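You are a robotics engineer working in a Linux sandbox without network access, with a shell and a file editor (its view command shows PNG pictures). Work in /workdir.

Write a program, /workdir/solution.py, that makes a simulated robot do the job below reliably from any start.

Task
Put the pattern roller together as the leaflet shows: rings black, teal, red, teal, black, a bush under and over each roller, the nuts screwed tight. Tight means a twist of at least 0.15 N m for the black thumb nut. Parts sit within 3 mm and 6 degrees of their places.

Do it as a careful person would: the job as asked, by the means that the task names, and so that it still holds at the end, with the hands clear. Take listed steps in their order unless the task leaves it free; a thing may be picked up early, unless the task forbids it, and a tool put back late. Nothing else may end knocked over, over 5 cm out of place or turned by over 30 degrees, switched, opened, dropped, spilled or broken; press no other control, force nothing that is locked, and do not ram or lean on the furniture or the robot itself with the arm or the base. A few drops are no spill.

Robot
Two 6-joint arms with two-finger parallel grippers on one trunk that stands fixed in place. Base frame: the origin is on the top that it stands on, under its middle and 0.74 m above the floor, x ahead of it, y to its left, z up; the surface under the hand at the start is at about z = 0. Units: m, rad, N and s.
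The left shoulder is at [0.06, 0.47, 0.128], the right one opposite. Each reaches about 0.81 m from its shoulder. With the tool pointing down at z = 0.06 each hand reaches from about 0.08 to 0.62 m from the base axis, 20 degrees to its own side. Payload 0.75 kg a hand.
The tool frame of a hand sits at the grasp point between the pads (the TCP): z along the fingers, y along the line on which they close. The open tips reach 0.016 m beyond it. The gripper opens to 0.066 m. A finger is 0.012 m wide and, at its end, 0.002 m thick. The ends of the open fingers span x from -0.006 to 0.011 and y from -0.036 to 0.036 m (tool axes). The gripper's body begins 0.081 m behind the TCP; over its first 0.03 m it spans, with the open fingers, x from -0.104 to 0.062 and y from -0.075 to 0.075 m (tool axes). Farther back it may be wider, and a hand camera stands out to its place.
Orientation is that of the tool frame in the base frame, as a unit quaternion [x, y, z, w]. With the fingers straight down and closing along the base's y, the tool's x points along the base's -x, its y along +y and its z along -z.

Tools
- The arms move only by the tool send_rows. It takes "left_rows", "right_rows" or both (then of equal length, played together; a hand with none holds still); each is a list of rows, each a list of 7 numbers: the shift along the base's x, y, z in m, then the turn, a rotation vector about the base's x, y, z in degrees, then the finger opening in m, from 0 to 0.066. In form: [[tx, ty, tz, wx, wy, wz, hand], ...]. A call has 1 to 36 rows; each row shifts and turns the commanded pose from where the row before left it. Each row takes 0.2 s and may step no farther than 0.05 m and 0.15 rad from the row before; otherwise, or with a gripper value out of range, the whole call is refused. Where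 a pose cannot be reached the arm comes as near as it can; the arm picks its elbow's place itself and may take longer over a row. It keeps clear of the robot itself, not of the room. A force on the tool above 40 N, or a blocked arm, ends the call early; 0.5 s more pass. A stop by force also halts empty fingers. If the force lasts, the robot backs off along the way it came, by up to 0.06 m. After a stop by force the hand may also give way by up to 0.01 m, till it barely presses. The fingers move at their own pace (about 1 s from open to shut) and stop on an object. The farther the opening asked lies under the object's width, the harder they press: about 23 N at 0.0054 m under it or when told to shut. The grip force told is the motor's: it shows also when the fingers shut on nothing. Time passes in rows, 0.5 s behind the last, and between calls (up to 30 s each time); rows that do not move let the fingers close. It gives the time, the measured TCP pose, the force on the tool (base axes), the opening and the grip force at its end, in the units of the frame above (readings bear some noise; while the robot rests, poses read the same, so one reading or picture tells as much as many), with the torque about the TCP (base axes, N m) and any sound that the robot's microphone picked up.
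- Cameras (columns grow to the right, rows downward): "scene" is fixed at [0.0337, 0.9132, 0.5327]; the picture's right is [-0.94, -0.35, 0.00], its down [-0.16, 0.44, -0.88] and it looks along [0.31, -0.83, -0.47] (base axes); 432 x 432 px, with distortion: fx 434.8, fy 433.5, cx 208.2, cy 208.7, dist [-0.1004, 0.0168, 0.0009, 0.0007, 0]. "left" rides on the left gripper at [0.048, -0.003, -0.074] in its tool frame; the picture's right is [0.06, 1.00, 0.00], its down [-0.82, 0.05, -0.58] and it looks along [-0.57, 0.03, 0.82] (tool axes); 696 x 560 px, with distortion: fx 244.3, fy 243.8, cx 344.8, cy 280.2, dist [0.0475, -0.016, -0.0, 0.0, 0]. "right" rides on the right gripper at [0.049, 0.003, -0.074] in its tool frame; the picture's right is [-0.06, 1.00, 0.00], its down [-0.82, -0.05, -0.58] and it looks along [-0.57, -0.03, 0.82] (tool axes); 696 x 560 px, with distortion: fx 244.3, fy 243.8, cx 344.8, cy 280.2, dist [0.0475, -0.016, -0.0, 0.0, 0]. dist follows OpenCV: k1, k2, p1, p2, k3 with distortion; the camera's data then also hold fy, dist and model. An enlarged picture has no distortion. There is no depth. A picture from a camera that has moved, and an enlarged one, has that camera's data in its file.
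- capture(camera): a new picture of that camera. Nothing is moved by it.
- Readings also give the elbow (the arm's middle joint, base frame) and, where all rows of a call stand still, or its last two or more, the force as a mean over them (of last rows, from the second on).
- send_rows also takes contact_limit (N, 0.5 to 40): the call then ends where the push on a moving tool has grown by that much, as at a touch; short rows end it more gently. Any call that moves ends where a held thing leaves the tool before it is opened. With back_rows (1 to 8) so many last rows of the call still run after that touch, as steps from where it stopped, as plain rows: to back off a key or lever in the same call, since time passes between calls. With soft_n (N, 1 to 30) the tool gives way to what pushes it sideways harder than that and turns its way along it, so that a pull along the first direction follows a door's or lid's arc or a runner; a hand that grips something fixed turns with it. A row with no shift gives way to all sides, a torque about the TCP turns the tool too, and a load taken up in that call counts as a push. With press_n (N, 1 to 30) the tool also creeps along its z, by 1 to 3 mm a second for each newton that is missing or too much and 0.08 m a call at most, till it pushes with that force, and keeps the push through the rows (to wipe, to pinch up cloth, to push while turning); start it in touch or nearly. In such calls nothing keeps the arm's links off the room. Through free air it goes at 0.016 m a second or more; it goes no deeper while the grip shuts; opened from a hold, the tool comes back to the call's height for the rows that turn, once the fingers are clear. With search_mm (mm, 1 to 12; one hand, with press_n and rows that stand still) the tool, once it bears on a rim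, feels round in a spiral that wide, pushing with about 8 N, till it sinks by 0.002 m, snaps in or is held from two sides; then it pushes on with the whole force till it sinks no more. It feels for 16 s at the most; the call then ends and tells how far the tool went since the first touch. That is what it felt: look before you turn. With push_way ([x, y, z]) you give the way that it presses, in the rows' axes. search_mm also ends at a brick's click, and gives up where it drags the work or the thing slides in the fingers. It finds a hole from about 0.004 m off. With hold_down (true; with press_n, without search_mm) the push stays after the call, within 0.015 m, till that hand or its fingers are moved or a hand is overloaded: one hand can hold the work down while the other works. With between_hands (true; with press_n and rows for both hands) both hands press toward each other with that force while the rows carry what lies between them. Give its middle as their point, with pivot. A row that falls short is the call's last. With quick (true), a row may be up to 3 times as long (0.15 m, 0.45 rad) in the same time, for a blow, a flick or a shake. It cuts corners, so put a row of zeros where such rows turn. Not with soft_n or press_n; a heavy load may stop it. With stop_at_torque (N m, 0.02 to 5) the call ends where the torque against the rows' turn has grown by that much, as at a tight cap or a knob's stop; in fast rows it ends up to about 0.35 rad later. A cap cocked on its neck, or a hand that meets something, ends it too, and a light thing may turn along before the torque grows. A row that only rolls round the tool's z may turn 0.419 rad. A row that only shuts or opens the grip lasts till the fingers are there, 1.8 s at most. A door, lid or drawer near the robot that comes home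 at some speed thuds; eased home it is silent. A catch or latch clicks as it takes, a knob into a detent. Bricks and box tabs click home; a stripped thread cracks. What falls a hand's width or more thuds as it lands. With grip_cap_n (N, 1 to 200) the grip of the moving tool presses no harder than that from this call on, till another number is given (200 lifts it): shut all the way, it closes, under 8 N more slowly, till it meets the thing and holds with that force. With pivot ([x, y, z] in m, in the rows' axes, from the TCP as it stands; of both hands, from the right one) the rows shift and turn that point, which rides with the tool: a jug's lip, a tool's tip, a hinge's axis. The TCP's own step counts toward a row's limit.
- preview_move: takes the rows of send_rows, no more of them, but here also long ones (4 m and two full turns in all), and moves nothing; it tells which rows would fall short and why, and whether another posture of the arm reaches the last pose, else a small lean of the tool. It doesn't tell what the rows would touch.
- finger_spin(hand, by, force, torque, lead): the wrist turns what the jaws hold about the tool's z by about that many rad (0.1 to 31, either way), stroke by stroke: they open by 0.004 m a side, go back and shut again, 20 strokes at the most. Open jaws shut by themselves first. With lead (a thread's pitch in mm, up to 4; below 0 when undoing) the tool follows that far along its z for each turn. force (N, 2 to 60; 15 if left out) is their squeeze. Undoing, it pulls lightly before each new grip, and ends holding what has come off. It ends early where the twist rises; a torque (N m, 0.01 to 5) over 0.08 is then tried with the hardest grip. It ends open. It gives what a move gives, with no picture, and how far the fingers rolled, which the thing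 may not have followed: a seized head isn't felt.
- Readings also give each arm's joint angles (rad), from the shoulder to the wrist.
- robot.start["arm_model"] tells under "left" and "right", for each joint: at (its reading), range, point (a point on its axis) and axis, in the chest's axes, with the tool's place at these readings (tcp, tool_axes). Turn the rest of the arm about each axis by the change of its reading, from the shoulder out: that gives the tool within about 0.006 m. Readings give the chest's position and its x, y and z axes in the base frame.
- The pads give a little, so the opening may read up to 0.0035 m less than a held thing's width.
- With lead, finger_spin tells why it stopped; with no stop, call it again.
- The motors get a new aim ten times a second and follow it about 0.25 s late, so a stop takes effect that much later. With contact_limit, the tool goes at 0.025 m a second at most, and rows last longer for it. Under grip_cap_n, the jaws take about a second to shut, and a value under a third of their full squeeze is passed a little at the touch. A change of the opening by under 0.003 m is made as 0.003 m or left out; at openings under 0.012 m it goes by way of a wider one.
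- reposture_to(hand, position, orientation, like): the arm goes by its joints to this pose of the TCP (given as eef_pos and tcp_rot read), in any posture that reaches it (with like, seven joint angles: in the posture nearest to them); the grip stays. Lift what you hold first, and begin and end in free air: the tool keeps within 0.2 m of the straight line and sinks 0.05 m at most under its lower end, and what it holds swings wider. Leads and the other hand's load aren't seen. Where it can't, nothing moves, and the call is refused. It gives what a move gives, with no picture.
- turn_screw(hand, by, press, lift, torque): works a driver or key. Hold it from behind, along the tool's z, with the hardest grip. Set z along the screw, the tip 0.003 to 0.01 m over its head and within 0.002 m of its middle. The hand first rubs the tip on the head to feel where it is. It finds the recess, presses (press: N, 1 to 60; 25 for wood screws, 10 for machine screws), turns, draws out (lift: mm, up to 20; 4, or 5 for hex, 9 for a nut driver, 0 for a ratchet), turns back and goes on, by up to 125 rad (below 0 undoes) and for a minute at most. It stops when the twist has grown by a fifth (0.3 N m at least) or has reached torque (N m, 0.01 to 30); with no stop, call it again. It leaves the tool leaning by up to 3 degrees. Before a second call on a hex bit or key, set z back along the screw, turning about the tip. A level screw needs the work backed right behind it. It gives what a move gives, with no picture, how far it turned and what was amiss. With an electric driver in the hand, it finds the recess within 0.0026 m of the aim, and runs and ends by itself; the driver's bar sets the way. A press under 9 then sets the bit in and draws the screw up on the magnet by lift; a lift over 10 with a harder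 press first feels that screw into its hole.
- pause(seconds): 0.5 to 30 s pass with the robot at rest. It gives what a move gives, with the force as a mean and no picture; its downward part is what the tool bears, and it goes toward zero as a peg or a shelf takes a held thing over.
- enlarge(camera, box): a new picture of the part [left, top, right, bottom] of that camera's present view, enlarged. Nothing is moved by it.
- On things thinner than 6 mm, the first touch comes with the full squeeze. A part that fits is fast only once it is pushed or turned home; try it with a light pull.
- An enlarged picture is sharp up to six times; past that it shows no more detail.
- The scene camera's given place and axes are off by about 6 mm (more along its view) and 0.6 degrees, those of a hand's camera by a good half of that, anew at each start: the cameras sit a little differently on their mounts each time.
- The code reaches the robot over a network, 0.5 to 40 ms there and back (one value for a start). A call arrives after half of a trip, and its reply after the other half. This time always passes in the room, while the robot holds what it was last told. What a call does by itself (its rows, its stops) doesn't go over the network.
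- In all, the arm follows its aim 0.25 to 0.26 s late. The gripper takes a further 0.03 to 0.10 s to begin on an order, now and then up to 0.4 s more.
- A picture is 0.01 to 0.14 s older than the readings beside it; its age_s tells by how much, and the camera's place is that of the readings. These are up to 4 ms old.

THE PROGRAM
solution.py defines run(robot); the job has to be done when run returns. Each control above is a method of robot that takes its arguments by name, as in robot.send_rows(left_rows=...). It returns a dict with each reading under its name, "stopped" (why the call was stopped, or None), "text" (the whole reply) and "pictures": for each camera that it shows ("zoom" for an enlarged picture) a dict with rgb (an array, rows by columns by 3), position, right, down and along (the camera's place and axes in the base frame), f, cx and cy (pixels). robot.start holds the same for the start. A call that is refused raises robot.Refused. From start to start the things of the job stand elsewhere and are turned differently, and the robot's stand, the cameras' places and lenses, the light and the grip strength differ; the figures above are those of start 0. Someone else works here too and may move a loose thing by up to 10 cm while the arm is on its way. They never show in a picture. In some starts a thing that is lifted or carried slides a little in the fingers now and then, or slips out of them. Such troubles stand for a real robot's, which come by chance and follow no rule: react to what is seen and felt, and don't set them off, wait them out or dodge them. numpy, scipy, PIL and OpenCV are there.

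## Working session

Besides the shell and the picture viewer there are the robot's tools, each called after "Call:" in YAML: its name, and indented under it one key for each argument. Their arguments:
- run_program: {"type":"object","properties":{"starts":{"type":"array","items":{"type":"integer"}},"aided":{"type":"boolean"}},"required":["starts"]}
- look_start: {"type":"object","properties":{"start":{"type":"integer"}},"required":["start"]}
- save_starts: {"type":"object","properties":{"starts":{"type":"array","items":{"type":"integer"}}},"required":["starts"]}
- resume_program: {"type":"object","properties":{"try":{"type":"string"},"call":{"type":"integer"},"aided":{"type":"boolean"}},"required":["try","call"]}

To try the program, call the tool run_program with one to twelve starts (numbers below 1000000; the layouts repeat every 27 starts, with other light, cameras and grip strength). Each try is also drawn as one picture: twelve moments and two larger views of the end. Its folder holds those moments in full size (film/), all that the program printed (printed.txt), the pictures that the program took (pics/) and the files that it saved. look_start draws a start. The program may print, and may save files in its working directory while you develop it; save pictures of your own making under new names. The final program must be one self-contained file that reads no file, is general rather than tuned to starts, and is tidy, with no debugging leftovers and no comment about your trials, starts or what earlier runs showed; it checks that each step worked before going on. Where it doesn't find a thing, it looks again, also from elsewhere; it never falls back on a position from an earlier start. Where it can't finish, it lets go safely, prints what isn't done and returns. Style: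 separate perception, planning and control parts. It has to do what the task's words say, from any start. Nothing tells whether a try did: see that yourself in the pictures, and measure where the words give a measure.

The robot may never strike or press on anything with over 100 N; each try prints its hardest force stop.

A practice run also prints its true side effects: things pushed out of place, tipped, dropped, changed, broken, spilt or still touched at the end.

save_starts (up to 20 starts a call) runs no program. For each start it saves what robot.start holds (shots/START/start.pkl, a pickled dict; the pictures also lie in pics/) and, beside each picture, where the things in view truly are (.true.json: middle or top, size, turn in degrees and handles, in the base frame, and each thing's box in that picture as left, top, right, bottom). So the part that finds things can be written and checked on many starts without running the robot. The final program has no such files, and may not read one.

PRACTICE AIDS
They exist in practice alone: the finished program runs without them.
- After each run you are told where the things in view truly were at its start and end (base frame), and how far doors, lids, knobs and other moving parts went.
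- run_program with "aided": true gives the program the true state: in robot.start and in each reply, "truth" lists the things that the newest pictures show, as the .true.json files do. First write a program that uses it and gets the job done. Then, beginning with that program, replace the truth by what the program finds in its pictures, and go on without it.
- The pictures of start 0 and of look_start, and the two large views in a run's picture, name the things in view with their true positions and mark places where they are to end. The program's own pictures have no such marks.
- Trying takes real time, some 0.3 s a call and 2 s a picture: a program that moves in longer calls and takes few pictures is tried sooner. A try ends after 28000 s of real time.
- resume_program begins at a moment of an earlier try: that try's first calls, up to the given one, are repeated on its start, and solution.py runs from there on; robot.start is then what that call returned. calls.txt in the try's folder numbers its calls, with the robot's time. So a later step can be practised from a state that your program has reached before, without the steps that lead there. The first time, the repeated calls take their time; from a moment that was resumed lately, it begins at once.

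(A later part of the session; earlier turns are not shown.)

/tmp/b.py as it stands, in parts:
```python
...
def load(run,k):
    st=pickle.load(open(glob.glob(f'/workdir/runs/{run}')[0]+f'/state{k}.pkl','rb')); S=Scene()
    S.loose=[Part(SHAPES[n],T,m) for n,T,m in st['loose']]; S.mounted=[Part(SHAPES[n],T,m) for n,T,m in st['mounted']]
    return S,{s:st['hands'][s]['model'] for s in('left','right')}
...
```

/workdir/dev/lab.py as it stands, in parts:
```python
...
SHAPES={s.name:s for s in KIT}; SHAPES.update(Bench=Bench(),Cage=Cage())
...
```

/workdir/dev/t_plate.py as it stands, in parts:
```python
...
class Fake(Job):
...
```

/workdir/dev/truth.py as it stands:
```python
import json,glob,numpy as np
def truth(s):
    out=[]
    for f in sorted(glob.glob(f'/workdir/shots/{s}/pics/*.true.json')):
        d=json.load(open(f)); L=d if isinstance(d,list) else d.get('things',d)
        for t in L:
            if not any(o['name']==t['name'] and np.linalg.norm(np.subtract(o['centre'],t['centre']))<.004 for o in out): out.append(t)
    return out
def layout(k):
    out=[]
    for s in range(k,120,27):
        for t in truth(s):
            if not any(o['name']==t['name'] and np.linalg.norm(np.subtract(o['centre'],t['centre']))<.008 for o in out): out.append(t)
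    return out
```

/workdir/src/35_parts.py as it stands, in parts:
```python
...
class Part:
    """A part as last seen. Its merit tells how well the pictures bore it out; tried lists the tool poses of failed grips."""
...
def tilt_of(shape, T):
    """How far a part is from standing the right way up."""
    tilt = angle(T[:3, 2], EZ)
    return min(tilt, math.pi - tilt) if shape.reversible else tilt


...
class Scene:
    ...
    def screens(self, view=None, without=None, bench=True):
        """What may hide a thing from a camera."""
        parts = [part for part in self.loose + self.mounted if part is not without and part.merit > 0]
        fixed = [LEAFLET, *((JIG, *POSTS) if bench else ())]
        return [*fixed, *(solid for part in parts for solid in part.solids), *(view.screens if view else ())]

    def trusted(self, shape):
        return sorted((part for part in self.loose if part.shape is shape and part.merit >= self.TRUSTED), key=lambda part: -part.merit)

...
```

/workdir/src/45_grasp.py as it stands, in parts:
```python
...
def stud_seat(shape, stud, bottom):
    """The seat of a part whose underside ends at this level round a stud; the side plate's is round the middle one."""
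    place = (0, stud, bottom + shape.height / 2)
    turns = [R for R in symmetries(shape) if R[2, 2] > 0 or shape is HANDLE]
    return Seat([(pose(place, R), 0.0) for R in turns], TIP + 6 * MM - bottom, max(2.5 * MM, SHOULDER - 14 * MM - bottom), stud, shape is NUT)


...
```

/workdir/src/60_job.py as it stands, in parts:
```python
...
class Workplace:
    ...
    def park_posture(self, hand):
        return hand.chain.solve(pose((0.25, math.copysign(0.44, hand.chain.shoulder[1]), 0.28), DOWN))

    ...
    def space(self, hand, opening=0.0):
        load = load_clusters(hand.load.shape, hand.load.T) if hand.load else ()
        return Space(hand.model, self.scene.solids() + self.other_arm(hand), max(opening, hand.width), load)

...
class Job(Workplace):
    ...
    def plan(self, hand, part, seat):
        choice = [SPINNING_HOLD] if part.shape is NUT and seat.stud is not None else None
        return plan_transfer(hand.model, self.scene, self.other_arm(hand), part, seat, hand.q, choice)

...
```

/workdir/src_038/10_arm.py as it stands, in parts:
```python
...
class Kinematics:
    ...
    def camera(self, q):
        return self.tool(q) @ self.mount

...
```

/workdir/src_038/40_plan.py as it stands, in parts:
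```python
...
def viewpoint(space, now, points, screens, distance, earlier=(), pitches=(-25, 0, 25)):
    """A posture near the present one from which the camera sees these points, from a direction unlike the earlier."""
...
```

```bash
cd /workdir; cat src/45_grasp.py; cat dev/t_plate.py; cat dev/drop_stub.py; cat dev/main_stub.py; cat dev/build.py
```

```text
# ======================================================================================
# Planning: how to hold a part, take it and put it down
# ======================================================================================

# held: the part's pose in the tool frame; width: between the pads
Hold = namedtuple("Hold", "held width cost")
# poses: the part's equivalent poses there, each with a cost; the rest are heights above them:
# hover to begin from, and entered, the highest at which it may be let go
Seat = namedtuple("Seat", "poses hover entered stud screwed")
# back: how far off the hand begins its approach
Pick = namedtuple("Pick", "cost hold symmetry opening back")
# pose: the part's pose at the seat; release: how far above that it is let go
Put = namedtuple("Put", "cost pose release")
# start: the tool's pose behind the part; stroke: its shift from there
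Push = namedtuple("Push", "cost start stroke")

BEARINGS = [about_z(k * 15 * DEG) for k in range(24)]
UPSIDE_DOWN = about_y(math.pi)
LET_GO, PUSH_GAP, PUSH_BACK = 9 * MM, 13 * MM, 40 * MM
# Tilts in degrees at which a part may be put on the board, each with a cost
UPRIGHT, TIPPED, LYING = [(0, 0.0), (20, 0.7), (-20, 0.7)], [(29, 0.0), (-29, 0.0)], [(90, 0.0), (-90, 0.0)]


def symmetries(shape):
    """The turns that leave a part as it is."""
    turns = [np.eye(3)] if shape is HANDLE else BEARINGS[::12] if shape is PLATE else BEARINGS
    return turns + [UPSIDE_DOWN @ R for R in turns if shape.reversible]


def hold_at(anchor, R, width, cost, pad=PAD):
    """The hold with the pads' middle at a point of the part, and the tool's axes R in the part's frame."""
    return Hold(inverse(pose(anchor - R @ pad, R)), width, cost)


def lowest_level(shape, pitch):
    """How far above a standing part's middle the pads' middle is when the fingertips just clear the board."""
    return (5 * math.cos(pitch) + 5.5 * abs(math.sin(pitch)) + 1.5) * MM - shape.height / 2


def holds(shape):
    if shape is HANDLE:
        return [hold_at(0.043 * EZ, tool_axes(yaw, pitch * DEG), 23.3 * MM, abs(pitch - 15) / 100 + 0.4 * (pitch > 45))
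                for yaw, pitch in itertools.product((0, math.pi), range(-100, 101, 10))]
    if shape is PLATE:
        return [hold_at((0, along, level), tool_axes(math.pi / 2, pitch * DEG), shape.width, cost + 20 * abs(along))
                for along, pitch in itertools.product((0, -0.012, 0.012), range(-45, 51, 5))
                for level, cost in ((0, abs(pitch - 15) / 100), (lowest_level(shape, pitch * DEG) - 0.7 * MM, 1 + abs(pitch) / 40))]
    found = []
    for pitch in np.arange(-150, 151, 10) * DEG if shape is NUT else np.arange(-60, 71, 10) * DEG:
        lowest = lowest_level(shape, pitch)
        level = max(lowest, shape.height / 2 - 10 * MM - 0.1 * shape.height)
        if shape is NUT:
            level = lowest if abs(pitch) < 1 else -5 * MM
        found.append(hold_at(level * EZ, tool_axes(0, pitch), shape.width, 0.5 * abs(pitch - 5 * DEG)))
    if shape is NUT:
        endwise = [about_z((pitch - 90) * DEG) @ turn(math.pi / 2 * EX) @ tool_axes(yaw) for pitch in (-15, 0, 15) for yaw in (0, math.pi)]
        found += [hold_at(np.zeros(3), R, shape.height, 3.0) for R in endwise]
    return found


SPINNING_HOLD = hold_at(-3 * MM * EZ, DOWN, NUT.width, 0.0, PAD * (0, 1, 1))


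def stud_seat(shape, stud, bottom):
    """The seat of a part whose underside ends at this level round a stud; the side plate's is round the middle one."""
    place = (0, stud, bottom + shape.height / 2)
    turns = [R for R in symmetries(shape) if R[2, 2] > 0 or shape is HANDLE]
    return Seat([(pose(place, R), 0.0) for R in turns], TIP + 6 * MM - bottom, max(2.5 * MM, SHOULDER - 14 * MM - bottom), stud, shape is NUT)


def board_seat(shape, spot, tilts):
    poses = [(resting(shape, spot, R @ about_y(tilt * DEG)), cost) for tilt, cost in tilts for R in BEARINGS]
    return Seat(poses, 25 * MM, 2.5 * MM, None, False)


def ways_to_stand(shape):
    """The tilts from which a part that is let go comes to stand upright, the better ones first."""
    return [] if shape is HANDLE else [UPRIGHT] if shape is FOAM else [UPRIGHT, TIPPED]


def strain(model, postures):
    return 3 * max(0.0, 0.22 - min(map(model.ease, postures)))


def plan_put(model, solids, hold, seat, now=None, slack=-0.04):
    """The best way to bring a part so held to its seat, or None."""
    space, to_tool, options = Space(model, solids, min(WIDE_OPEN, hold.width + LET_GO)), inverse(hold.held), []
    rises = np.r_[seat.hover + 8 * MM, seat.hover, np.linspace(seat.entered, 0, 1 + math.ceil(seat.entered / 0.015))]
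    for P, cost in seat.poses:
        T, postures = P @ to_tool, []
        for rise in rises if T[2, 2] < (-0.96 if seat.screwed else 0.2) else ():
            q = model.solve(shifted(T, rise * EZ), slack)
            if q is None or (postures and np.abs(q - postures[-1]).max() > 0.8):
                break
            postures.append(q)
        if len(postures) > 2:
            cost += strain(model, postures[:3]) + (0 if now is None else 0.2 * stride(now, postures[0]))
            options.append((cost + (0.4 * abs(postures[0][5] + 2.6) if seat.screwed and now is not None else 0), P, postures))
    best = None
    for cost, P, postures in sorted(options, key=lambda option: option[0]):
        if best and cost >= best.cost:
            break
        room = space.room(postures, floors=False)
        needed = np.where(rises[:len(room)] > seat.entered, 6 * MM, np.where(rises[:len(room)] < seat.entered, 5 * MM, 0.5 * MM))
        needed[-1] = 0.5 * MM if len(room) == len(rises) and room[-2] > 3.2 * MM else needed[-1]
        clear = int(np.cumprod((room > needed) & (space.headroom(postures) > 0.5 * MM)).sum())
        if clear > 2:
            put = Put(cost + 8 * rises[clear - 1] + 40 * max(0.0, 12 * MM - room[:2].min()), P, rises[clear - 1])
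            best = put if best is None or put.cost < best.cost else best
    return best


def lift_of(part):
    """How far a part has to be lifted straight up."""
    return 55 * MM if part.shape is HANDLE and tilt_of(HANDLE, part.T) < 8 * DEG else 18 * MM


def plan_pick(model, solids, part, hold, now, least_room=1.5 * MM):
    """The best way to take a part with this hold, or None. The solids include the part."""
    to_tool, options = inverse(hold.held), []
    for S in symmetries(part.shape):
        T = part.T @ pose(R=S) @ to_tool
        postures = [model.solve(shifted(T, way), -0.02) for way in (0, lift_of(part) * EZ, -0.04 * T[:3, 2])] if T[2, 2] < -0.3 else [None]
        if all(q is not None and np.abs(q - postures[0]).max() < 0.8 for q in postures):
            repeat = sum(max(0.0, 0.5 - 0.7 * norm(gap(T, tried)[3:])) for tried in part.tried)
            options.append((strain(model, postures) + 0.1 * stride(now, postures[0]) + 0.3 * abs(T[2, 1]) + repeat, S, T, postures[0]))
    best = None
    for play in (13 * MM, 8 * MM) if options else ():
        space = Space(model, solids, min(WIDE_OPEN, hold.width + play))
        grasps = [option[3] for option in options]
        rooms, headrooms = space.room(grasps, floors=False), space.headroom(grasps)
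        for (cost, S, T, _), room, headroom in sorted(zip(options, rooms, headrooms), key=lambda row: row[0][0] - 150 * min(row[1], 6 * MM)):
            cost += 150 * (6 * MM - min(room, 6 * MM))
            if room < least_room or headroom < 0.5 * MM or (best and cost >= best.cost):
                continue
            backs = np.arange(1, 11) * 7.5 * MM
            way = list(itertools.takewhile(lambda q: q is not None, (model.solve(shifted(T, -back * T[:3, 2])) for back in backs)))
            along = space.room(way, floors=False)
            free = np.flatnonzero((along > 10 * MM) & (backs[:len(way)] > 20 * MM))
            if len(free) and along[:free[0] + 1].min() > least_room:
                cost += 150 * max(0.0, min(room, 6 * MM) - along[:free[0] + 1].min())
                pick = Pick(cost, hold, pose(R=S), space.opening, backs[free[0]])
                best = pick if best is None or pick.cost < best.cost else best
    return best


def plan_transfer(model, scene, others, part, seat, now, choice=None):
    """The best pick after which this arm can bring the part to its seat, with the cost of both; or None."""
    with_part, without = scene.solids() + others, scene.solids(part) + others
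    best = None
    for hold in sorted(choice or holds(part.shape), key=lambda hold: hold.cost):
        if best and hold.cost >= best.cost:
            break
        pick = plan_pick(model, with_part, part, hold, now)
        put = plan_put(model, without, hold, seat) if pick and not (best and pick.cost + hold.cost >= best.cost) else None
        if put and (best is None or pick.cost + hold.cost + put.cost < best.cost):
            best = pick._replace(cost=pick.cost + hold.cost + put.cost)
    return best


def ways_out(part, solids):
    """The level shifts that a part has room for, short ones first. The side plate can only be pushed lengthwise."""
    body, obstacles = load_clusters(part.shape, pose()), solids + FLOORS + SURROUNDINGS
    headings = [R[:, 0] for R in BEARINGS[::2]]
    if part.shape is PLATE:
        headings = [way * unit(axis * (1, 1, 0)) for axis in (part.T[:3, 1], EY) if abs(axis @ part.T[:3, 1]) > 0.85 for way in (1, -1)]
    least, found = min(0.0, clearance(part.T, body, obstacles)[0]) - 2 * MM, []
    for heading in headings:
        ways = np.arange(1, 19)[:, None] * 10 * MM * heading
        fits = (clearance([shifted(part.T, way) for way in ways], body, obstacles) > least) & (ground(part.place + ways) == ground(part.place))
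        found += list(ways[np.cumprod(fits) > 0][2::3])
    return sorted(found, key=lambda way: round(norm(way), 3))


def pose_after(part, way):
    """How a part lies once it is pushed this way and free: as before, or flat if it is the side plate."""
    R = about_z(math.atan2(-part.T[0, 1], part.T[1, 1])) if part.shape is PLATE else part.T[:3, :3]
    return resting(part.shape, part.place + way, R)


def plan_push(model, solids, part, way, now):
    """The best way to push a part along with the shut fingers, or None. The solids don't include the part."""
    space, heading, corners = Space(model, solids, 0.0), unit(way), apply(part.T, part.shape.corners)
    rear = corners[corners @ heading < (corners @ heading).min() + 1.5 * MM].mean(0)
    tip = np.r_[(rear - PUSH_GAP * heading)[:2], ground(part.place) + np.clip(rear[2] - ground(part.place) - 5 * MM, 0, 4 * MM)]
    stroke, options = (PUSH_GAP + min(norm(way) + 0.01, 0.07)) * heading, []
    for lean, bearing, yaw in itertools.product((0, 15, 30, 40), BEARINGS[::2], range(0, 360, 30)):
        R = turn(lean * DEG * bearing[:, 0]) @ tool_axes(yaw * DEG)
        T = pose(tip - R @ (PAD[0], 0, 16 * MM) + (5.5 * abs(R[2, 0]) + 2 * abs(R[2, 1])) * MM * EZ, R)
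        back = -PUSH_BACK * R[:, 2]
        postures = [model.solve(shifted(T, shift)) for shift in (back, back / 2, 0, stroke / 2, stroke, stroke + back)]
        if all(q is not None and np.abs(q - postures[0]).max() < 0.8 for q in postures):
            options.append((lean / 100 + strain(model, postures) + 0.1 * stride(now, postures[0]), T, postures))
    best = None
    for cost, T, postures in sorted(options, key=lambda option: option[0]):
        if best and cost >= best.cost:
            break
        room = space.room(postures, floors=False)
        if room.min() > 3 * MM and clearance([model.tool(q) for q in postures[:3]], space.clusters, part.solids).min() > 2 * MM:
            push = Push(cost + 100 * max(0.0, 10 * MM - room.min()), T, stroke)
            best = push if best is None or push.cost < best.cost else best
    return best


def free_spots(scene, part, models):
    """Places on the board with room for a part and the fingers, those first that all these arms reach with ease."""
    spots = np.array([(x, y, 0.03) for x in np.arange(-0.12, 0.16, 0.02) for y in np.arange(-0.4, 0.37, 0.02)])
    room = np.min([solid.distance(spots) for solid in scene.solids(part)], axis=0) - part.shape.width / 2
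    tall = np.min([solid.distance(spots + 0.1 * EZ) for solid in scene.solids(part)], axis=0)
    stretch = np.max([np.linalg.norm((spots - apply(model.base, model.chain.shoulder))[:, :2], axis=1) for model in models], axis=0)
    cost = 10 * np.abs(stretch - 0.45) + 20 * np.maximum(0, 0.05 - room) + 15 * np.maximum(0, 0.11 - tall)
    found = []
    for k in np.argsort(cost):
        if room[k] > 22 * MM and len(found) < 8 and all(norm(spots[k] - spot) > 0.035 for spot in found):
            found.append(spots[k])
    return found


def inspection_posture(space, T, points, load, lens):
    """A posture near the tool pose T from which the camera sees these points beside the held part."""
    camera_side = unit((T[:3, :3] @ space.model.mount[:3, 3]) * (1, 1, 0))
    options = []
    for back, aside, up in itertools.product((-0.12, -0.08, -0.04, *np.arange(-0.01, 0.09, 0.01)), (0, 0.02, -0.02, 0.035, -0.035),
                                             (-0.07, -0.035, 0.006, 0.018, 0.03, 0.045)):
        there = shifted(T, up * EZ - back * camera_side + aside * cross(EZ, camera_side))
        lens.T = there @ space.model.mount
        covered = max(Placed(solid, there).blocks(lens.eye, points, 5 * MM).mean() for solid in load)
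        options.append((math.hypot(back, 1.2 * aside, up) + 0.3 * max(covered, 1 - lens.shows(lens.project(points), 50).mean()), there))
    for _, there in sorted(options, key=lambda option: option[0]):
        q = space.model.solve(there, 0.02)
        if q is not None and space.room([q])[0] > 8 * MM:
            return q
    raise Trouble("there is no room to look past the held part")
import sys; sys.path.insert(0,'/workdir/dev')
from offline import *
from lab import STEPS
M=models()
class H:
    def __init__(s,side): s.side=side; s.model=M[side]; s.chain=s.model.chain; s.q=s.chain.solve(pose((0.25, math.copysign(0.44, s.chain.shoulder[1]), 0.28), DOWN))
class Fake(Job):
    def __init__(s): s.hands=[H('left'),H('right')]; s.parked=set(s.hands); s.scene=Scene()
    def push(s,hand,part,push): s.did=(hand.side,push); part.T=shifted(part.T,push.stroke-PUSH_GAP*unit(push.stroke))
    def take(s,*a): s.did='restage'
    def put_down(s,*a): pass
def job_at(k):
    j=Fake()
    for sh,stud,b in STEPS[:k]: j.scene.mounted.append(Part(sh,stud_seat(sh,stud,b).poses[0][0]))
    return j
if __name__=='__main__':
  cases=[(85,10,24,-25,0),(82,-15,24,-30,4),(165,0,24,25,0),(66,0,16.5,0,0)]
  for x,y,z,tilt,yaw in cases:
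    j=job_at(11); part=Part(PLATE,pose(np.array([x,y,z])*MM,about_z(yaw*DEG)@about_y(tilt*DEG))); j.scene.loose.append(part); seat=stud_seat(*STEPS[11]); t0=time.time(); out=''
    for n in range(5):
        p=j.best_plan(part,seat)
        if p: out+=' PLAN %s %.1f'%(p[1].side,p[0].cost); break
        try: j.restage(part,seat)
        except Trouble as t: out+=' FAIL'; break
        if j.did=='restage': out+=' RESTAGE'; break
        out+=' push %s %s c%.1f z%s;'%(j.did[0],j.did[1].stroke/MM,j.did[1].cost,j.did[1].start[:3,2])
        if abs(part.place[1])>.11: part.T=resting(PLATE,part.place,about_z(yaw*DEG))
    print((x,y,z,tilt,yaw),out,'%.0fs'%(time.time()-t0),flush=True)
import sys; sys.path.insert(0,'/workdir/dev')
from drops import *
def main(job):
    seed(job); job.get_bearings(); mapped(job); REACH[:]=0.01,0.10
    WANT[0]=lambda part: RNG[0].random()<{BUSH:.25,FOAM:.5,HANDLE:.55,PLATE:.55,NUT:.25}.get(part.shape,.25)
    try: job.clear_round_cage(); job.do(STEPS); job.go_over_nuts()
    finally: job.withdraw()
run=lab(main)
import sys; sys.path.insert(0,'/workdir/dev')
from lab import *
def main(job):
    job.get_bearings(); mapped(job)
    try: job.clear_round_cage(); job.do(STEPS); job.go_over_nuts()
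    finally: job.withdraw()
run=lab(main)
"""src/*.py -> a self-contained program (default /workdir/final.py); reports unused names."""
import ast,glob,re,sys
out=sys.argv[1] if len(sys.argv)>1 else '/workdir/final.py'
text=''.join(open(f).read() for f in sorted(glob.glob('/workdir/src/[0-6]*.py')))
lines=[l for l in text.split('\n') if not l.strip().startswith('note(')]
text='\n'.join(lines)
tree=ast.parse(text)
# assignments of a call to a local that is never read become plain calls
drop=[]
for fn in ast.walk(tree):
    if isinstance(fn,ast.FunctionDef):
        read={n.id for n in ast.walk(fn) if isinstance(n,ast.Name) and isinstance(n.ctx,ast.Load)}
        for n in ast.walk(fn):
            if isinstance(n,ast.Assign) and len(n.targets)==1 and isinstance(n.targets[0],ast.Name) and n.targets[0].id not in read:
                drop.append((n.lineno,n.targets[0].id,isinstance(n.value,ast.Call)))
for ln,name,call in drop:
    print('unused local',name,'line',ln,':',lines[ln-1].strip()[:90])
    if call: lines[ln-1]=lines[ln-1].replace(name+' = ','',1)
text='\n'.join(lines)
text=re.sub(r'\n{4,}','\n\n\n',text).rstrip()+'\n'
tree=ast.parse(text); words=re.findall(r'[A-Za-z_]\w*',text)
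for n in ast.walk(tree):
    names=[n.name] if isinstance(n,(ast.FunctionDef,ast.ClassDef)) else [n.id] if isinstance(n,ast.Name) and isinstance(n.ctx,ast.Store) else [n.attr] if isinstance(n,ast.Attribute) and isinstance(n.ctx,ast.Store) else [n.arg] if isinstance(n,ast.arg) else []
    for name in names:
        if words.count(name)<2 and name not in('run','_') and not name.startswith('__'): print('only once:',name,'line',n.lineno)
assert 'note(' not in text.replace('note_lost(','')
print('lines',text.count('\n'),'longest',max(map(len,text.split('\n'))))
open(out,'w').write(text)
```

```bash
cd /workdir; cat dev/offline.py; cat dev/lab.py | head -80; ls runs/040_start38 | head -30; tail -40 runs/040_start38/out.txt | cut -c1-200
```

```text
import sys; sys.path.insert(0,'/workdir/dev')
from lab import *
from truth import layout
NM={'white bush':BUSH,'red leaf ring':RED_RING,'black thumb nut':NUT,'foam feed roller':FOAM,'black stripe ring':BLACK_RING,'teal dot ring':TEAL_RING,'roller handle':HANDLE,'blue side plate':PLATE}
def models():
    s=pickle.load(open('/workdir/shots/0/start.pkl','rb')); out={}
    for side in('left','right'):
        C=Chain(s['arm_model'][side],np.array(s['chest position'])); T=pose(s[side+'_eef_pos'],Rotation.from_quat(s[side+'_tcp_rot']).as_matrix())
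        m=Kinematics(C,inverse(T)@View(s['pictures'][side]).told); m.restart(pose([-.33,-.04,0])); out[side]=m
    return out
def scene_of(k,rng=np.random.default_rng(0)):
    S=Scene(); off=np.array([.344,.026,0]) if k==8 else np.array([.33,.04,0])
    for t in layout(k):
        if t['name'] not in NM: continue
        sh=NM[t['name']]; c=np.array(t['centre'])-off; tl=t['tilt']
        if sh is HANDLE:
            R=about_z((t['yaw']+90)*DEG)@(about_y(77*DEG) if tl>60 else turn(tl*DEG*EX)); T=pose(c+R@[0,.061,0],R)
        elif tl<3 or tl>177: T=pose(c)
        else:
            b=np.abs(c[:2]-BOARD.centre[:2])-BOARD.half[:2]; o=np.sign(c[:2]-BOARD.centre[:2])*(b==b.max())
            T=pose(c,leaning(math.atan2(o[1],o[0]) if tl<70 else rng.uniform(0,6.28),tl))
        S.loose.append(Part(sh,T))
    return S
STEPS=[(BUSH,END_ROD,41),(BUSH,MIDDLE_ROD,41),(BLACK_RING,END_ROD,50),(TEAL_RING,END_ROD,63),(RED_RING,END_ROD,80),(TEAL_RING,END_ROD,116),(BLACK_RING,END_ROD,133),(FOAM,MIDDLE_ROD,50),(BUSH,END_ROD,146),(BUSH,MIDDLE_ROD,146),(HANDLE,POST,41),(PLATE,0,156)]
if __name__=='__main__':
  M=models(); park={s:M[s].solve(pose([-.08,.42*(1 if s=='left' else -1.1),.27],tool_axes(0))) for s in M}
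  for k in map(int,sys.argv[1:]):
    S=scene_of(k); out=''; t0=time.time()
    for sh,stud,b in STEPS:
        seat=stud_seat(sh,stud,b*MM); best=None
        for part in S.trusted(sh):
            for s,m in M.items():
                o='left' if s=='right' else 'right'; oth=arm_solids(M[o],park[o])
                p=plan_transfer(m,S,oth,part,seat,park[s])
                if p and (best is None or p.cost<best[0].cost): best=(p,part,s,plan_put(m,S.solids(part)+oth,p.hold,seat))
        if best is None: out+=' '+sh.name.upper()+'!!'; part=S.trusted(sh)[0] if S.trusted(sh) else None
        else:
            p,part,s,put=best; a=inverse(p.hold.held)[:3,2]; out+=' %s%s%.0f/%.1f/%.0f'%(sh.name[0],s[0].upper(),math.copysign(angle(a,-EZ),-p.hold.held[0,2])/DEG,p.cost,put.release*1e3)
        if part: S.loose.remove(part); part.T=seat.poses[0][0]; S.mounted.append(part)
    print(k,out,'%.0fs'%(time.time()-t0),flush=True)
import sys,glob,time,pickle,json
for _f in sorted(glob.glob('/workdir/src/[0-6]*.py')): exec(compile(open(_f).read(),_f,'exec'))
from probe import Log
from PIL import Image
np.set_printoptions(precision=1,suppress=True,linewidth=170)
J=[None]; NPIC=[0]
def note(*a):
    f=lambda x: '%.2f'%x if isinstance(x,float) and abs(x)>=.1 else '%.3f'%x if isinstance(x,float) else str(x)
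    print('%4.0f'%J[0].link.readings['time_s'] if J[0] else '','p%d'%NPIC[0],*map(f,a))
def draw(v,shape,T,img=None,screens=(),reach=3):
    img=(255*(v.rgb/255)**.7).astype(np.uint8) if img is None else img
    s=Sighting(v,shape,T,reach,screens)
    if len(s.points):
        m,w=s.match(T,2.0)
        for u,ww in zip(s.uv,w): cv2.circle(img,tuple(np.round(u*16).astype(int)),16,(0,255,0) if ww>0.3 else (255,0,255),-1,cv2.LINE_AA,4)
    return img
N=[0]
def show(tag,v,*things):
    img=None
    for sh,T in things: img=draw(v,sh,T,img)
    N[0]+=1; Image.fromarray(v.rgb if img is None else img).save(f'v{N[0]:03d}_{tag}.jpg',quality=92)
FITS={}; VIEWS={}
_vo=Hand.view_of
def _view_of(s,pic):
    v=_vo(s,pic); v.pic=pic; v.n=NPIC[0]; return v
Hand.view_of=_view_of
_look=Hand.look
def _lk(s,*a,**k):
    NPIC[0]+=1; v=_look(s,*a,**k)
    VIEWS[v.n]=dict(side=s.side,q=v.q,T=v.T,mount=s.model.mount,opening=v.opening,doubt=s.model.doubt(v.q),load=s.load and (s.load.shape.name,s.load.T.copy())); return v
Hand.look=_lk
_fs=fit_shape
def fit_shape(views,shape,T,prior,reaches,screens=(),expected=None,pivot=None):
    f=_fs(views,shape,T,prior,reaches,screens,expected,pivot)
    v=views[0]
    if J[0] and hasattr(v,'n') and not isinstance(shape,Fingers) and reaches and reaches[-1]<=3:
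        key=(getattr(shape,'name',type(shape).__name__),)+tuple(np.round(T[:3,3]/.04).astype(int)); d=FITS.setdefault(v.n,{})
        if key not in d or d[key][0]<f.score: d[key]=(f.score,f.count,inverse(v.T)@f.T,inverse(v.T)@T)
    return f
SHAPES={s.name:s for s in KIT}; SHAPES.update(Bench=Bench(),Cage=Cage())
def state(job):
    return dict(hands={h.side:{k:getattr(h,k) for k in('model','told_mount','aim','bias','aim_known','wish','heading','opening','held_width')}|dict(load=h.load and (h.load.shape.name,h.load.T.copy())) for h in job.hands},
        loose=[(p.shape.name,p.T,p.merit) for p in job.scene.loose],mounted=[(p.shape.name,p.T,p.merit) for p in job.scene.mounted],parked=[h.side for h in job.parked],calls=len(job.link.robot.log)-1+BASE[0])
BASE=[0]
def restore(job,st):
    for h in job.hands:
        for k,v in st['hands'][h.side].items(): setattr(h,k,v)
        h.load=h.load and Part(SHAPES[h.load[0]],h.load[1])
    job.scene.loose=[Part(SHAPES[n],T,m) for n,T,m in st['loose']]; job.scene.mounted=[Part(SHAPES[n],T,m) for n,T,m in st['mounted']]
    job.parked={h for h in job.hands if h.side in st['parked']}; BASE[0]=st['calls']
_ds=Job.do_step
def _do_step(s,*step):
    k=[i for i,x in enumerate(STEPS) if x==step][0]; st=state(s); pickle.dump(st,open(f'state{k}.pkl','wb')); note('step',k,'call',st['calls'],'cpu %.0f'%time.process_time())
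    return _ds(s,*step)
Job.do_step=_do_step
def mapped(job):
    for sh in KIT: print('  ',sh.name,' '.join('(%.0f,%.0f,%.0f t%.0f m%.2f)'%(*p.place*1e3,tilt_of(sh,p.T)/DEG,p.merit) for p in job.scene.loose if p.shape is sh))
def lab(f,resume=None):
    def run(robot):
        sys.stdout=open('out.txt','w',buffering=1); L=Log(robot)
        if resume:
            d=glob.glob(f'/workdir/runs/{resume[0]}')[0]; first=pickle.load(open(d+'/first.pkl','rb')); L.start={**first,**{k:v for k,v in robot.start.items() if k!='pictures'}}
            L.start['pictures']=first['pictures']
        else: first=robot.start
        pickle.dump(first,open('first.pkl','wb'))
        job=J[0]=Job(L)
        if resume: restore(job,pickle.load(open(d+f'/state{resume[1]}.pkl','rb')))
        try: f(job)
        except Exception:
            import traceback; traceback.print_exc(file=sys.stdout)
        finally:
            note('end','cpu %.0f'%time.process_time()); L.save(); pickle.dump((VIEWS,FITS),open('views.pkl','wb')); pickle.dump(state(job),open('state_end.pkl','wb')); sys.stdout.close(); sys.stdout=sys.__stdout__
    return run
calls.txt
film
film.png
first.pkl
log.pkl
out.txt
pics
printed.txt
solution.py
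state0.pkl
state1.pkl
state2.pkl
state3.pkl
state4.pkl
state5.pkl
state6.pkl
state7.pkl
state_end.pkl
views.pkl
 524 p82 settled 1 0.27 0.001
 525 p82 down [ 0.6 -0.5  0.6] [2.5, -2.6, -0.4]
 527 p82 down [ 0.8  0.4 13.2] [3.0, -4.1, 9.2]
 532 p82 down [ 0.7  0.6 -0.9] [-1.4, 1.0, 0.1]
 533 p82 seat [0.6 0.6 1.3] [0.4, -1.6, 2.6] 0.000
 536 p82 left [ 1.7 -0.3  0.8]
 536 p83 seated 0.74 533 [-0.4  0.8  1.5] [ 0.9 -0.5  0.1]
 536 p83 == foam roller middle rod
 536 p83 step 7 call 301 cpu 93
foam roller, middle rod: there is nowhere to look from
foam roller, middle rod: there is nowhere to look from
foam roller, middle rod: there is nowhere to look from
foam roller, middle rod: there is nowhere to look from
foam roller, middle rod: there is nowhere to look from
foam roller, middle rod: there is nowhere to look from
foam roller, middle rod: there is nowhere to look from
foam roller, middle rod: there is nowhere to look from
foam roller, middle rod: there is nowhere to look from
foam roller, middle rod: there is nowhere to look from
foam roller, middle rod: there is nowhere to look from
foam roller, middle rod: there is nowhere to look from
Traceback (most recent call last):
  File "/workdir/dev/lab.py", line 68, in run
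    try: f(job)
         ~^^^^^
  File "solution.py", line 6, in main
    try: job.clear_round_cage(); job.do(STEPS); job.go_over_nuts()
                                 ~~~~~~^^^^^^^
  File "/workdir/src/60_job.py", line 618, in do
    self.do_step(*step)
    ~~~~~~~~~~~~^^^^^^^
  File "/workdir/dev/lab.py", line 54, in _do_step
    return _ds(s,*step)
  File "/workdir/src/60_job.py", line 595, in do_step
    self.persist(f"{shape.name}, {STUD_NAMES[stud]}", lambda: self.mount(seat, shape, count))
    ~~~~~~~~~~~~^^^^^^^^^^^^^^^^^^^^^^^^^^^^^^^^^^^^^^^^^^^^^^^^^^^^^^^^^^^^^^^^^^^^^^^^^^^^^
  File "/workdir/src/60_job.py", line 575, in persist
    raise Trouble(f"one step kept failing ({task})")
lab.Trouble: one step kept failing (foam roller, middle rod)
 542 p83 end cpu 95
```

```bash
cd /workdir; cat src/10_arm.py; cat src/50_control.py
```

```text
# ======================================================================================
# Arm model
# ======================================================================================

MOVING_JOINTS = [0, 1, 3, 4, 5, 6]


def about_z(a):
    c, s = math.cos(a), math.sin(a)
    return np.array([[c, -s, 0], [s, c, 0], [0, 0, 1]])


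def about_y(a):
    c, s = math.cos(a), math.sin(a)
    return np.array([[c, 0, s], [0, 1, 0], [-s, 0, c]])


def wrap(a):
    return (a + math.pi) % (2 * math.pi) - math.pi


class Chain:
    """Ideal kinematics of one arm. Joint angles count right-handed about z, y, y, z, y, z."""

    def __init__(self, model, chest):
        points = np.array(model["point"])[MOVING_JOINTS] + chest
        hand = math.copysign(1, model["axis"][0][2])
        self.signs = np.array([hand, 1, 1, hand, 1, hand])
        self.limits = np.sort(np.array(model["range"])[MOVING_JOINTS] * self.signs[:, None], axis=1)
        at = np.array(model["at"])[MOVING_JOINTS] * self.signs
        self.shoulder = points[1]
        upper = about_z(at[0]).T @ (points[2] - points[1])
        self.upper, self.lean = norm(upper), math.atan2(upper[0], upper[2]) - at[1]
        self.fore = norm(points[4] - points[2])
        self.tool = norm(np.array(model["tcp"]) + chest - points[4])

    def links(self, q):
        """The elbow, the wrist and the tool's pose."""
        base = about_z(q[0])
        elbow = self.shoulder + base @ about_y(q[1] + self.lean)[:, 2] * self.upper
        fore = base @ about_y(q[1] + q[2])
        wrist = elbow + fore[:, 2] * self.fore
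        R = fore @ about_z(q[3]) @ about_y(q[4]) @ about_z(q[5])
        return elbow, wrist, pose(wrist + R[:, 2] * self.tool, R)

    def forward(self, q):
        return self.links(q)[2]

    def solve(self, T, near=None):
        """Joint angles for a tool pose, elbow up and wrist unflipped; None if it is out of reach."""
        w = T[:3, 3] - T[:3, 2] * self.tool - self.shoulder
        d = norm(w)
        if not abs(self.upper - self.fore) + 0.05 < d < self.upper + self.fore:
            return None
        waist, aim = math.atan2(w[1], w[0]), math.atan2(math.hypot(w[0], w[1]), w[2])
        upper = aim - math.acos((self.upper ** 2 + d * d - self.fore ** 2) / (2 * self.upper * d))
        fore = aim + math.acos((self.fore ** 2 + d * d - self.upper ** 2) / (2 * self.fore * d))
        W = (about_z(waist) @ about_y(fore)).T @ T[:3, :3]
        q = np.array([waist, upper - self.lean, fore - upper + self.lean, math.atan2(W[1, 2], W[0, 2]),
                      math.acos(max(-1.0, min(1.0, W[2, 2]))), math.atan2(W[2, 1], -W[2, 0])])
        return q if near is None else near + wrap(q - near)

    def margin(self, q):
        """How far the joints are from their nearest end."""
        return float(min((q - self.limits[:, 0]).min(), (self.limits[:, 1] - q).min()))

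    def axes(self, q):
        """A point on each joint's axis, and the axes."""
        elbow, wrist, T = self.links(q)
        base = about_z(q[0])
        fore = base @ about_y(q[1] + q[2])
        points = np.array([self.shoulder, self.shoulder, elbow, wrist, wrist, wrist])
        return points, np.array([EZ, base[:, 1], base[:, 1], fore[:, 2], fore @ about_z(q[3])[:, 1], T[:3, 2]])


class Kinematics:
    """Where the tool truly is for given joint readings. It learns from measured camera poses."""

    DOUBT = np.r_[0.01, 0.03, 0.04, 0.05, 0.05, 0.09, 30 * MM, 30 * MM, 6 * MM, 0.012, 0.012, 0.1,
                  [1.5 * MM] * 3, [0.007] * 3]
    UNMODELLED = np.linalg.inv(spread(0.9 * MM, 0.003))
    LEAST_BEND, LEAST_PITCH, LEAST_MARGIN = 0.16, 0.3, 0.04

    def __init__(self, chain, mount):
        self.chain, self.mount = chain, mount
        self.restart(pose())

    def restart(self, stand):
        """Forgets what was learnt. stand is the robot's base in the world."""
        self.stand, self.samples = stand, []
        self.covariance = np.diag(self.DOUBT ** 2)
        self.set_errors(np.zeros(18))

    def set_errors(self, errors):
        self.errors, self.offset = errors, errors[:6]
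        self.base = nudged(self.stand, errors[6:12], apply(self.stand, self.chain.shoulder))
        self.tip = nudged(pose(), errors[12:])
        self.from_base, self.from_tip = inverse(self.base), inverse(self.tip)

    def tool(self, q):
        return self.base @ self.chain.forward(q + self.offset) @ self.tip

    def camera(self, q):
        return self.tool(q) @ self.mount

    def links(self, q):
        """The shoulder, the elbow, the wrist and the tool's pose."""
        elbow, wrist, T = self.chain.links(q + self.offset)
        return (*apply(self.base, [self.chain.shoulder, elbow, wrist]), self.base @ T @ self.tip)

    def solve(self, T, slack=0.0):
        """Joint readings that put the tool at T; None where the arm can't work there."""
        q = self.chain.solve(self.from_base @ T @ self.from_tip)
        if q is None:
            return None
        q = wrap(q - self.offset)
        return q if self.ease(q) > -slack else None

    def ease(self, q):
        """How far a posture is from the joints' ends, a stretched elbow and a straight wrist."""
        bend = q[2] + min(self.offset[2], 0) - self.chain.lean
        return min(self.chain.margin(q) - self.LEAST_MARGIN, bend - self.LEAST_BEND, q[4] - self.LEAST_PITCH)

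    def slopes(self, q):
        """How the camera's pose changes with each error."""
        points, axes = self.chain.axes(q + self.offset)
        points, axes, T = apply(self.base, points), axes @ self.base[:3, :3].T, self.tool(q)
        eye, R = apply(T, self.mount[:3, 3]), T[:3, :3]
        J = np.zeros((6, 18))
        J[:3, :6], J[3:, :6] = np.cross(axes, eye - points).T, axes.T
        J[:, 6:12] = np.eye(6)
        J[:3, 9:12] = -skew(eye - points[0])
        J[:3, 12:15], J[:3, 15:], J[3:, 15:] = R, -skew(eye - T[:3, 3]) @ R, R
        return J

    def doubt(self, q):
        """Covariance of the camera's pose."""
        J = self.slopes(q)
        return J @ self.covariance @ J.T + self.UNMODELLED

    def learn(self, q, camera, information):
        weight = np.linalg.inv(np.linalg.inv(information + spread(0.05, 0.3)) + self.UNMODELLED)
        self.samples.append((q, camera, weight))
        for _ in range(3 if len(self.samples) < 8 else 1):
            H = np.diag(self.DOUBT ** -2.0)
            pull = -H @ self.errors
            for at, seen, W in self.samples:
                J, miss = self.slopes(at), gap(self.camera(at), seen)
                if len(self.samples) > 5:
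                    W = W / (1 + miss @ W @ miss / 25)
                H, pull = H + J.T @ W @ J, pull + J.T @ W @ miss
            self.covariance = np.linalg.inv(H)
            self.set_errors(self.errors + self.covariance @ pull)


# ======================================================================================
# Control: one arm with its gripper and camera
# ======================================================================================

class Link:
    """The robot, with its newest readings."""

    def __init__(self, robot):
        self.robot, self.readings = robot, dict(robot.start)

    def call(self, name, **arguments):
        try:
            reply = getattr(self.robot, name)(**arguments)
        except self.robot.Refused as refusal:
            raise Trouble(f"{name} was refused: {refusal}")
        self.readings.update({key: value for key, value in reply.items() if key != "pictures"})
        return reply


class Hand:
    """The joints are soft, so their aims have to lead them by what friction and weight take."""

    FRICTION = np.array([0.005, 0.010, 0.009, 0.003, 0.003, 0.0065])
    SAG_PER_LEVER = np.array([0, 0.035, 0.010, 0.05, 0.02, 0])
    RUN_UP = np.array([0.010, 0.012, 0.016, 0.02, 0.025, 0.03])

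    def __init__(self, link, side):
        self.link, self.side = link, side
        start = link.robot.start
        self.chain = Chain(start["arm_model"][side], np.array(start["chest position"]))
        self.told_mount = inverse(self.told) @ View(start["pictures"][side]).told
        self.model = Kinematics(self.chain, self.told_mount)
        self.first_view = self.view_of(start["pictures"][side])
        self.lens = copy.copy(self.first_view)
        self.opening, self.load, self.held_width, self.idle_twists = WIDE_OPEN, None, 0.0, []
        self.forget_aim()

    def reading(self, name):
        return self.link.readings[f"{self.side}_{name}"]

    @property
    def told(self):
        return pose(self.reading("eef_pos"), Rotation.from_quat(self.reading("tcp_rot")).as_matrix())

    @property
    def width(self):
        return self.reading("width")

    @property
    def has_load(self):
        return self.load is not None and self.width > 0.6 * self.held_width

    def joints_at(self, told):
        read = np.array(self.reading("joint angles"))[MOVING_JOINTS] * self.chain.signs
        q = self.chain.solve(told, read)
        return q if q is not None and np.abs(q - read).max() < 0.15 else read

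    @property
    def q(self):
        return self.joints_at(self.told)

    @property
    def tool(self):
        return self.model.tool(self.q)

    def aim_for(self, q):
        points, axes = self.chain.axes(q)
        levers = (axes * np.cross(apply(self.chain.forward(q), (0, 0, -0.11)) - points, EZ)).sum(1)
        return nudged(self.chain.forward(q + self.FRICTION * self.heading + self.SAG_PER_LEVER * levers), self.bias)

    def forget_aim(self):
        """After a stop the robot aims at about where it stands."""
        self.wish, self.heading, self.bias = self.q, np.zeros(6), np.zeros(6)
        self.aim, self.aim_known = self.aim_for(self.wish), False

    def fix_aim(self):
        """In free air, tells the robot its aim outright. Where it refuses, the next chance is taken."""
        if not self.aim_known:
            with contextlib.suppress(Trouble):
                self.link.call("reposture_to", hand=self.side, position=self.aim[:3, 3].tolist(), like=list(self.reading("joint angles")),
                               orientation=Rotation.from_matrix(self.aim[:3, :3]).as_quat().tolist())
                self.aim_known = True

    def trim(self, gain):
        """At rest in free air, takes up what the arm still lags behind."""
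        self.wish = self.q
        self.bias = self.bias + gain * gap(self.aim_for(self.wish), self.aim)

    def send(self, postures, opening=None, **options):
        """Plays a row for each posture (None: stand still), more for a long step. Tells whether all were played."""
        self.opening = self.opening if opening is None else float(np.clip(opening, 0, WIDE_OPEN))
        steps = []
        for q in postures:
            step = np.zeros(6)
            if q is not None:
                self.heading, self.wish = np.clip(self.heading + (q - self.wish) / 0.001, -1, 1), q
                step = gap(self.aim, self.aim_for(q))
                self.aim = nudged(self.aim, step)
            count = 1 + int(max(norm(step[:3]) / 0.049, norm(step[3:]) / 0.148))
            steps += [step / count] * count
        return self.play(steps, **options)

    def play(self, steps, **options):
        for first in range(0, len(steps), 36):
            rows = [[*map(float, step[:3]), *map(float, step[3:] / DEG), self.opening] for step in steps[first:first + 36]]
            reply = self.link.call("send_rows", **{f"{self.side}_rows": rows}, **options)
            if reply["stopped"] or any("out of reach" in key for key in reply):
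                self.forget_aim()
                return False
        return True

    def roll(self, to, pace=0.41):
        """Turns the last joint to an angle. Returns the torque that holds against that turn at the end."""
        by = to - self.wish[5]
        count, step = 1 + int(abs(by) / pace), np.r_[0, 0, 0, by * self.aim[:3, 2]]
        self.aim, self.wish = nudged(self.aim, step), np.r_[self.wish[:5], to]
        if not self.play([step / count] * count):
            raise Trouble(f"the {self.side} wrist was held up: {self.link.readings['stopped'] or 'out of reach'}")
        return -math.copysign(1, by) * float(self.told[:3, 2] @ self.reading("torque"))

    def move(self, postures, opening=None, **options):
        if not self.send(postures, opening, **options):
            raise Trouble(f"the {self.side} arm was held up: {self.link.readings['stopped'] or 'out of reach'}")

    def grip(self, opening, **options):
        self.send([None], opening, **options)
        return self.width

    def posture(self, T):
        q = self.model.solve(T, slack=0.035)
        if q is None:
            raise Trouble(f"the {self.side} hand can't reach there")
        return q

    def straight(self, start, end, step):
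        """Postures along a straight way between two tool poses."""
        way = gap(start, end)
        count = 1 + int(max(norm(way[:3]), 0.3 * norm(way[3:])) / step)
        return [self.posture(nudged(start, way * (i + 1) / count)) for i in range(count)]

    def swing_to(self, stops, opening=None):
        """Goes by way of these postures, pausing at each."""
        postures = []
        for a, b in zip([self.q, *stops], stops):
            postures += [*way_through([a, b], 0.04), None]
        self.move(postures, opening)
        self.fix_aim()
        self.trim(0.5)

    def slide(self, T, step=8 * MM, **options):
        """Goes straight on to T."""
        self.move(self.straight(self.model.tool(self.wish), T, step) + [None], **options)

    def rub(self, T, reach, bearings):
        """Strokes to and fro through T, level, along each of these bearings."""
        strokes = [shifted(T, share * reach * about_z(bearing)[:, 0]) for bearing in bearings for share in (1, 1, 0.3, -0.3, -1, -1, 0)]
        self.move([self.posture(there) for there in strokes] + [None])

    def settle(self, T, tolerance, way=-EZ, point=(0, 0, 0)):
        """Brings a point of the tool to rest at T along the way given, so that friction holds every joint back alike each time."""
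        q, bias = self.posture(T), self.bias
        change = self.posture(shifted(T, 4 * MM * way)) - q
        signs = np.where(np.abs(change) > 3e-4, np.sign(change), np.sign(q - self.q + 1e-9))
        for attempt in range(11):
            self.move([q - signs * self.RUN_UP * share for share in (1, 1, 0.5, 0)] + [None])
            miss = apply(self.tool, point) - apply(T, point)
            across = norm(miss - (miss @ way) * way)
            if across < tolerance + 0.018 * MM * attempt ** 2 and abs(miss @ way) < 2 * MM + tolerance:
                break
            if attempt and across > 6.5 * MM:
                self.bias = bias
                raise Trouble(f"the {self.side} hand is held back")
            self.trim(1.0 if attempt == 0 else 0.6)
        self.wish = q
        note("settled", attempt, across / MM, miss @ way / MM)

    def look(self, points=None, finest=0.15 * MM):
        """A picture: the whole one, or one enlarged to show these points with pixels no finer than that."""
        zoom = 1.0
        if points is not None:
            self.lens.T = self.model.camera(self.q)
            uv, pixel = np.clip(self.lens.project(points), 0, self.lens.size), self.lens.pixel_size(points.mean(0))
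            zoom = min(pixel / finest, *(self.lens.size / (np.ptp(uv, axis=0) + 24 * MM / pixel)))
        if zoom < 1.2:
            picture = self.link.call("capture", camera=self.side)["pictures"][self.side]
        else:
            half = self.lens.size / zoom / 2
            middle = np.clip((uv.min(0) + uv.max(0)) / 2, half, self.lens.size - half)
            box = [int(v) for v in (*(middle - half), *(middle + half))]
            picture = self.link.call("enlarge", camera=self.side, box=box)["pictures"]["zoom"]
        return self.view_of(picture)

    def present_lens(self):
        """The lens with what the fingers hide at their present opening."""
        lens = copy.copy(self.lens)
        lens.T, lens.free = self.model.mount, np.ones_like(lens.free)
        Fingers(self.width).mask(lens, pose())
        return lens

    def view_of(self, picture):
        view = View(picture)
        view.hand, view.opening = self, self.width
        view.q = self.joints_at(view.told @ inverse(self.told_mount))
        view.T = self.model.camera(view.q)
        Fingers(view.opening).mask(view, self.model.tool(view.q))
        return view
```

```bash
cd /workdir; cat > dev/t38.py <<'EOF'
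import sys; sys.path.insert(0,'/workdir/dev')
from t_plate import *
st=pickle.load(open('/workdir/runs/040_start38/state_end.pkl','rb'))
j=Fake()
for h in j.hands:
    h.model=st['hands'][h.side]['model']; h.chain=h.model.chain; h.q=j.park_posture(h); h.load=None; h.width=WIDE_OPEN
j.scene.loose=[Part(SHAPES[n],T,m) for n,T,m in st['loose']]; j.scene.mounted=[Part(SHAPES[n],T,m) for n,T,m in st['mounted']]
for p in j.scene.loose: print(p.shape.name,p.place/MM,round(tilt_of(p.shape,p.T)/DEG),round(p.merit,2))
part=j.scene.trusted(FOAM)[0]; seat=stud_seat(*[s for s in __import__('lab').STEPS if s[0] is FOAM][0])
for h in j.hands:
    p=j.plan(h,part,seat); print(h.side,p and (round(p.cost,2),p.hold.held[:3,2]))
    d=0.05+0.35*np.ptp(FOAM.corners,axis=0).max()
    for pitches in((-25,0,25),(-50,-25,0,25,50)):
        try:
            q=viewpoint(j.space(h,WIDE_OPEN),h.q,part.points,j.scene.screens(without=part),d,[],pitches); print('  ',pitches,'ok',h.model.camera(q)[:3,3]/MM)
        except Trouble as t: print('  ',pitches,t)
EOF
python dev/t38.py; grep -n "viewpoint(" src/*.py
```

```text
foam roller [ 123.5 -161.    62.7] 0 0.88
side plate [125.8   0.1  27.8] 3 0.8
handle [-149.7 -319.9   57.9] 14 0.74
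white bush [ 17.8 345.3  19.6] 1 0.7
white bush [198.1 283.9   5.9] 1 0.7
thumb nut [ -98.6 -112.9   23.6] 1 0.97
thumb nut [ -85.3 -373.4   24.9] 2 0.94
thumb nut [ 166.2 -255.4   24.7] 1 0.82
white bush [187.  284.5  25.7] 52 0.53
left (np.float64(0.47), array([-0.6,  0. , -0.8]))
   (-25, 0, 25) there is nowhere to look from
   (-50, -25, 0, 25, 50) ok [143.3 -76.  183.7]
right (np.float64(0.28), array([-0.5,  0. , -0.9]))
   (-25, 0, 25) ok [ 125.2 -181.2  228.8]
   (-50, -25, 0, 25, 50) ok [ 113.1 -249.9  204.7]
src/40_plan.py:170:def viewpoint(space, now, points, screens, distance, earlier=(), pitches=(-25, 0, 25)):
src/60_job.py:143:            self.travel(hand, viewpoint(self.space(hand, WIDE_OPEN), hand.q, part.points, screens, distance, eyes), WIDE_OPEN)
src/60_job.py:442:                    self.travel(looker, viewpoint(self.space(looker, WIDE_OPEN), looker.q, part.points, screens, 0.08, eyes), WIDE_OPEN)
```

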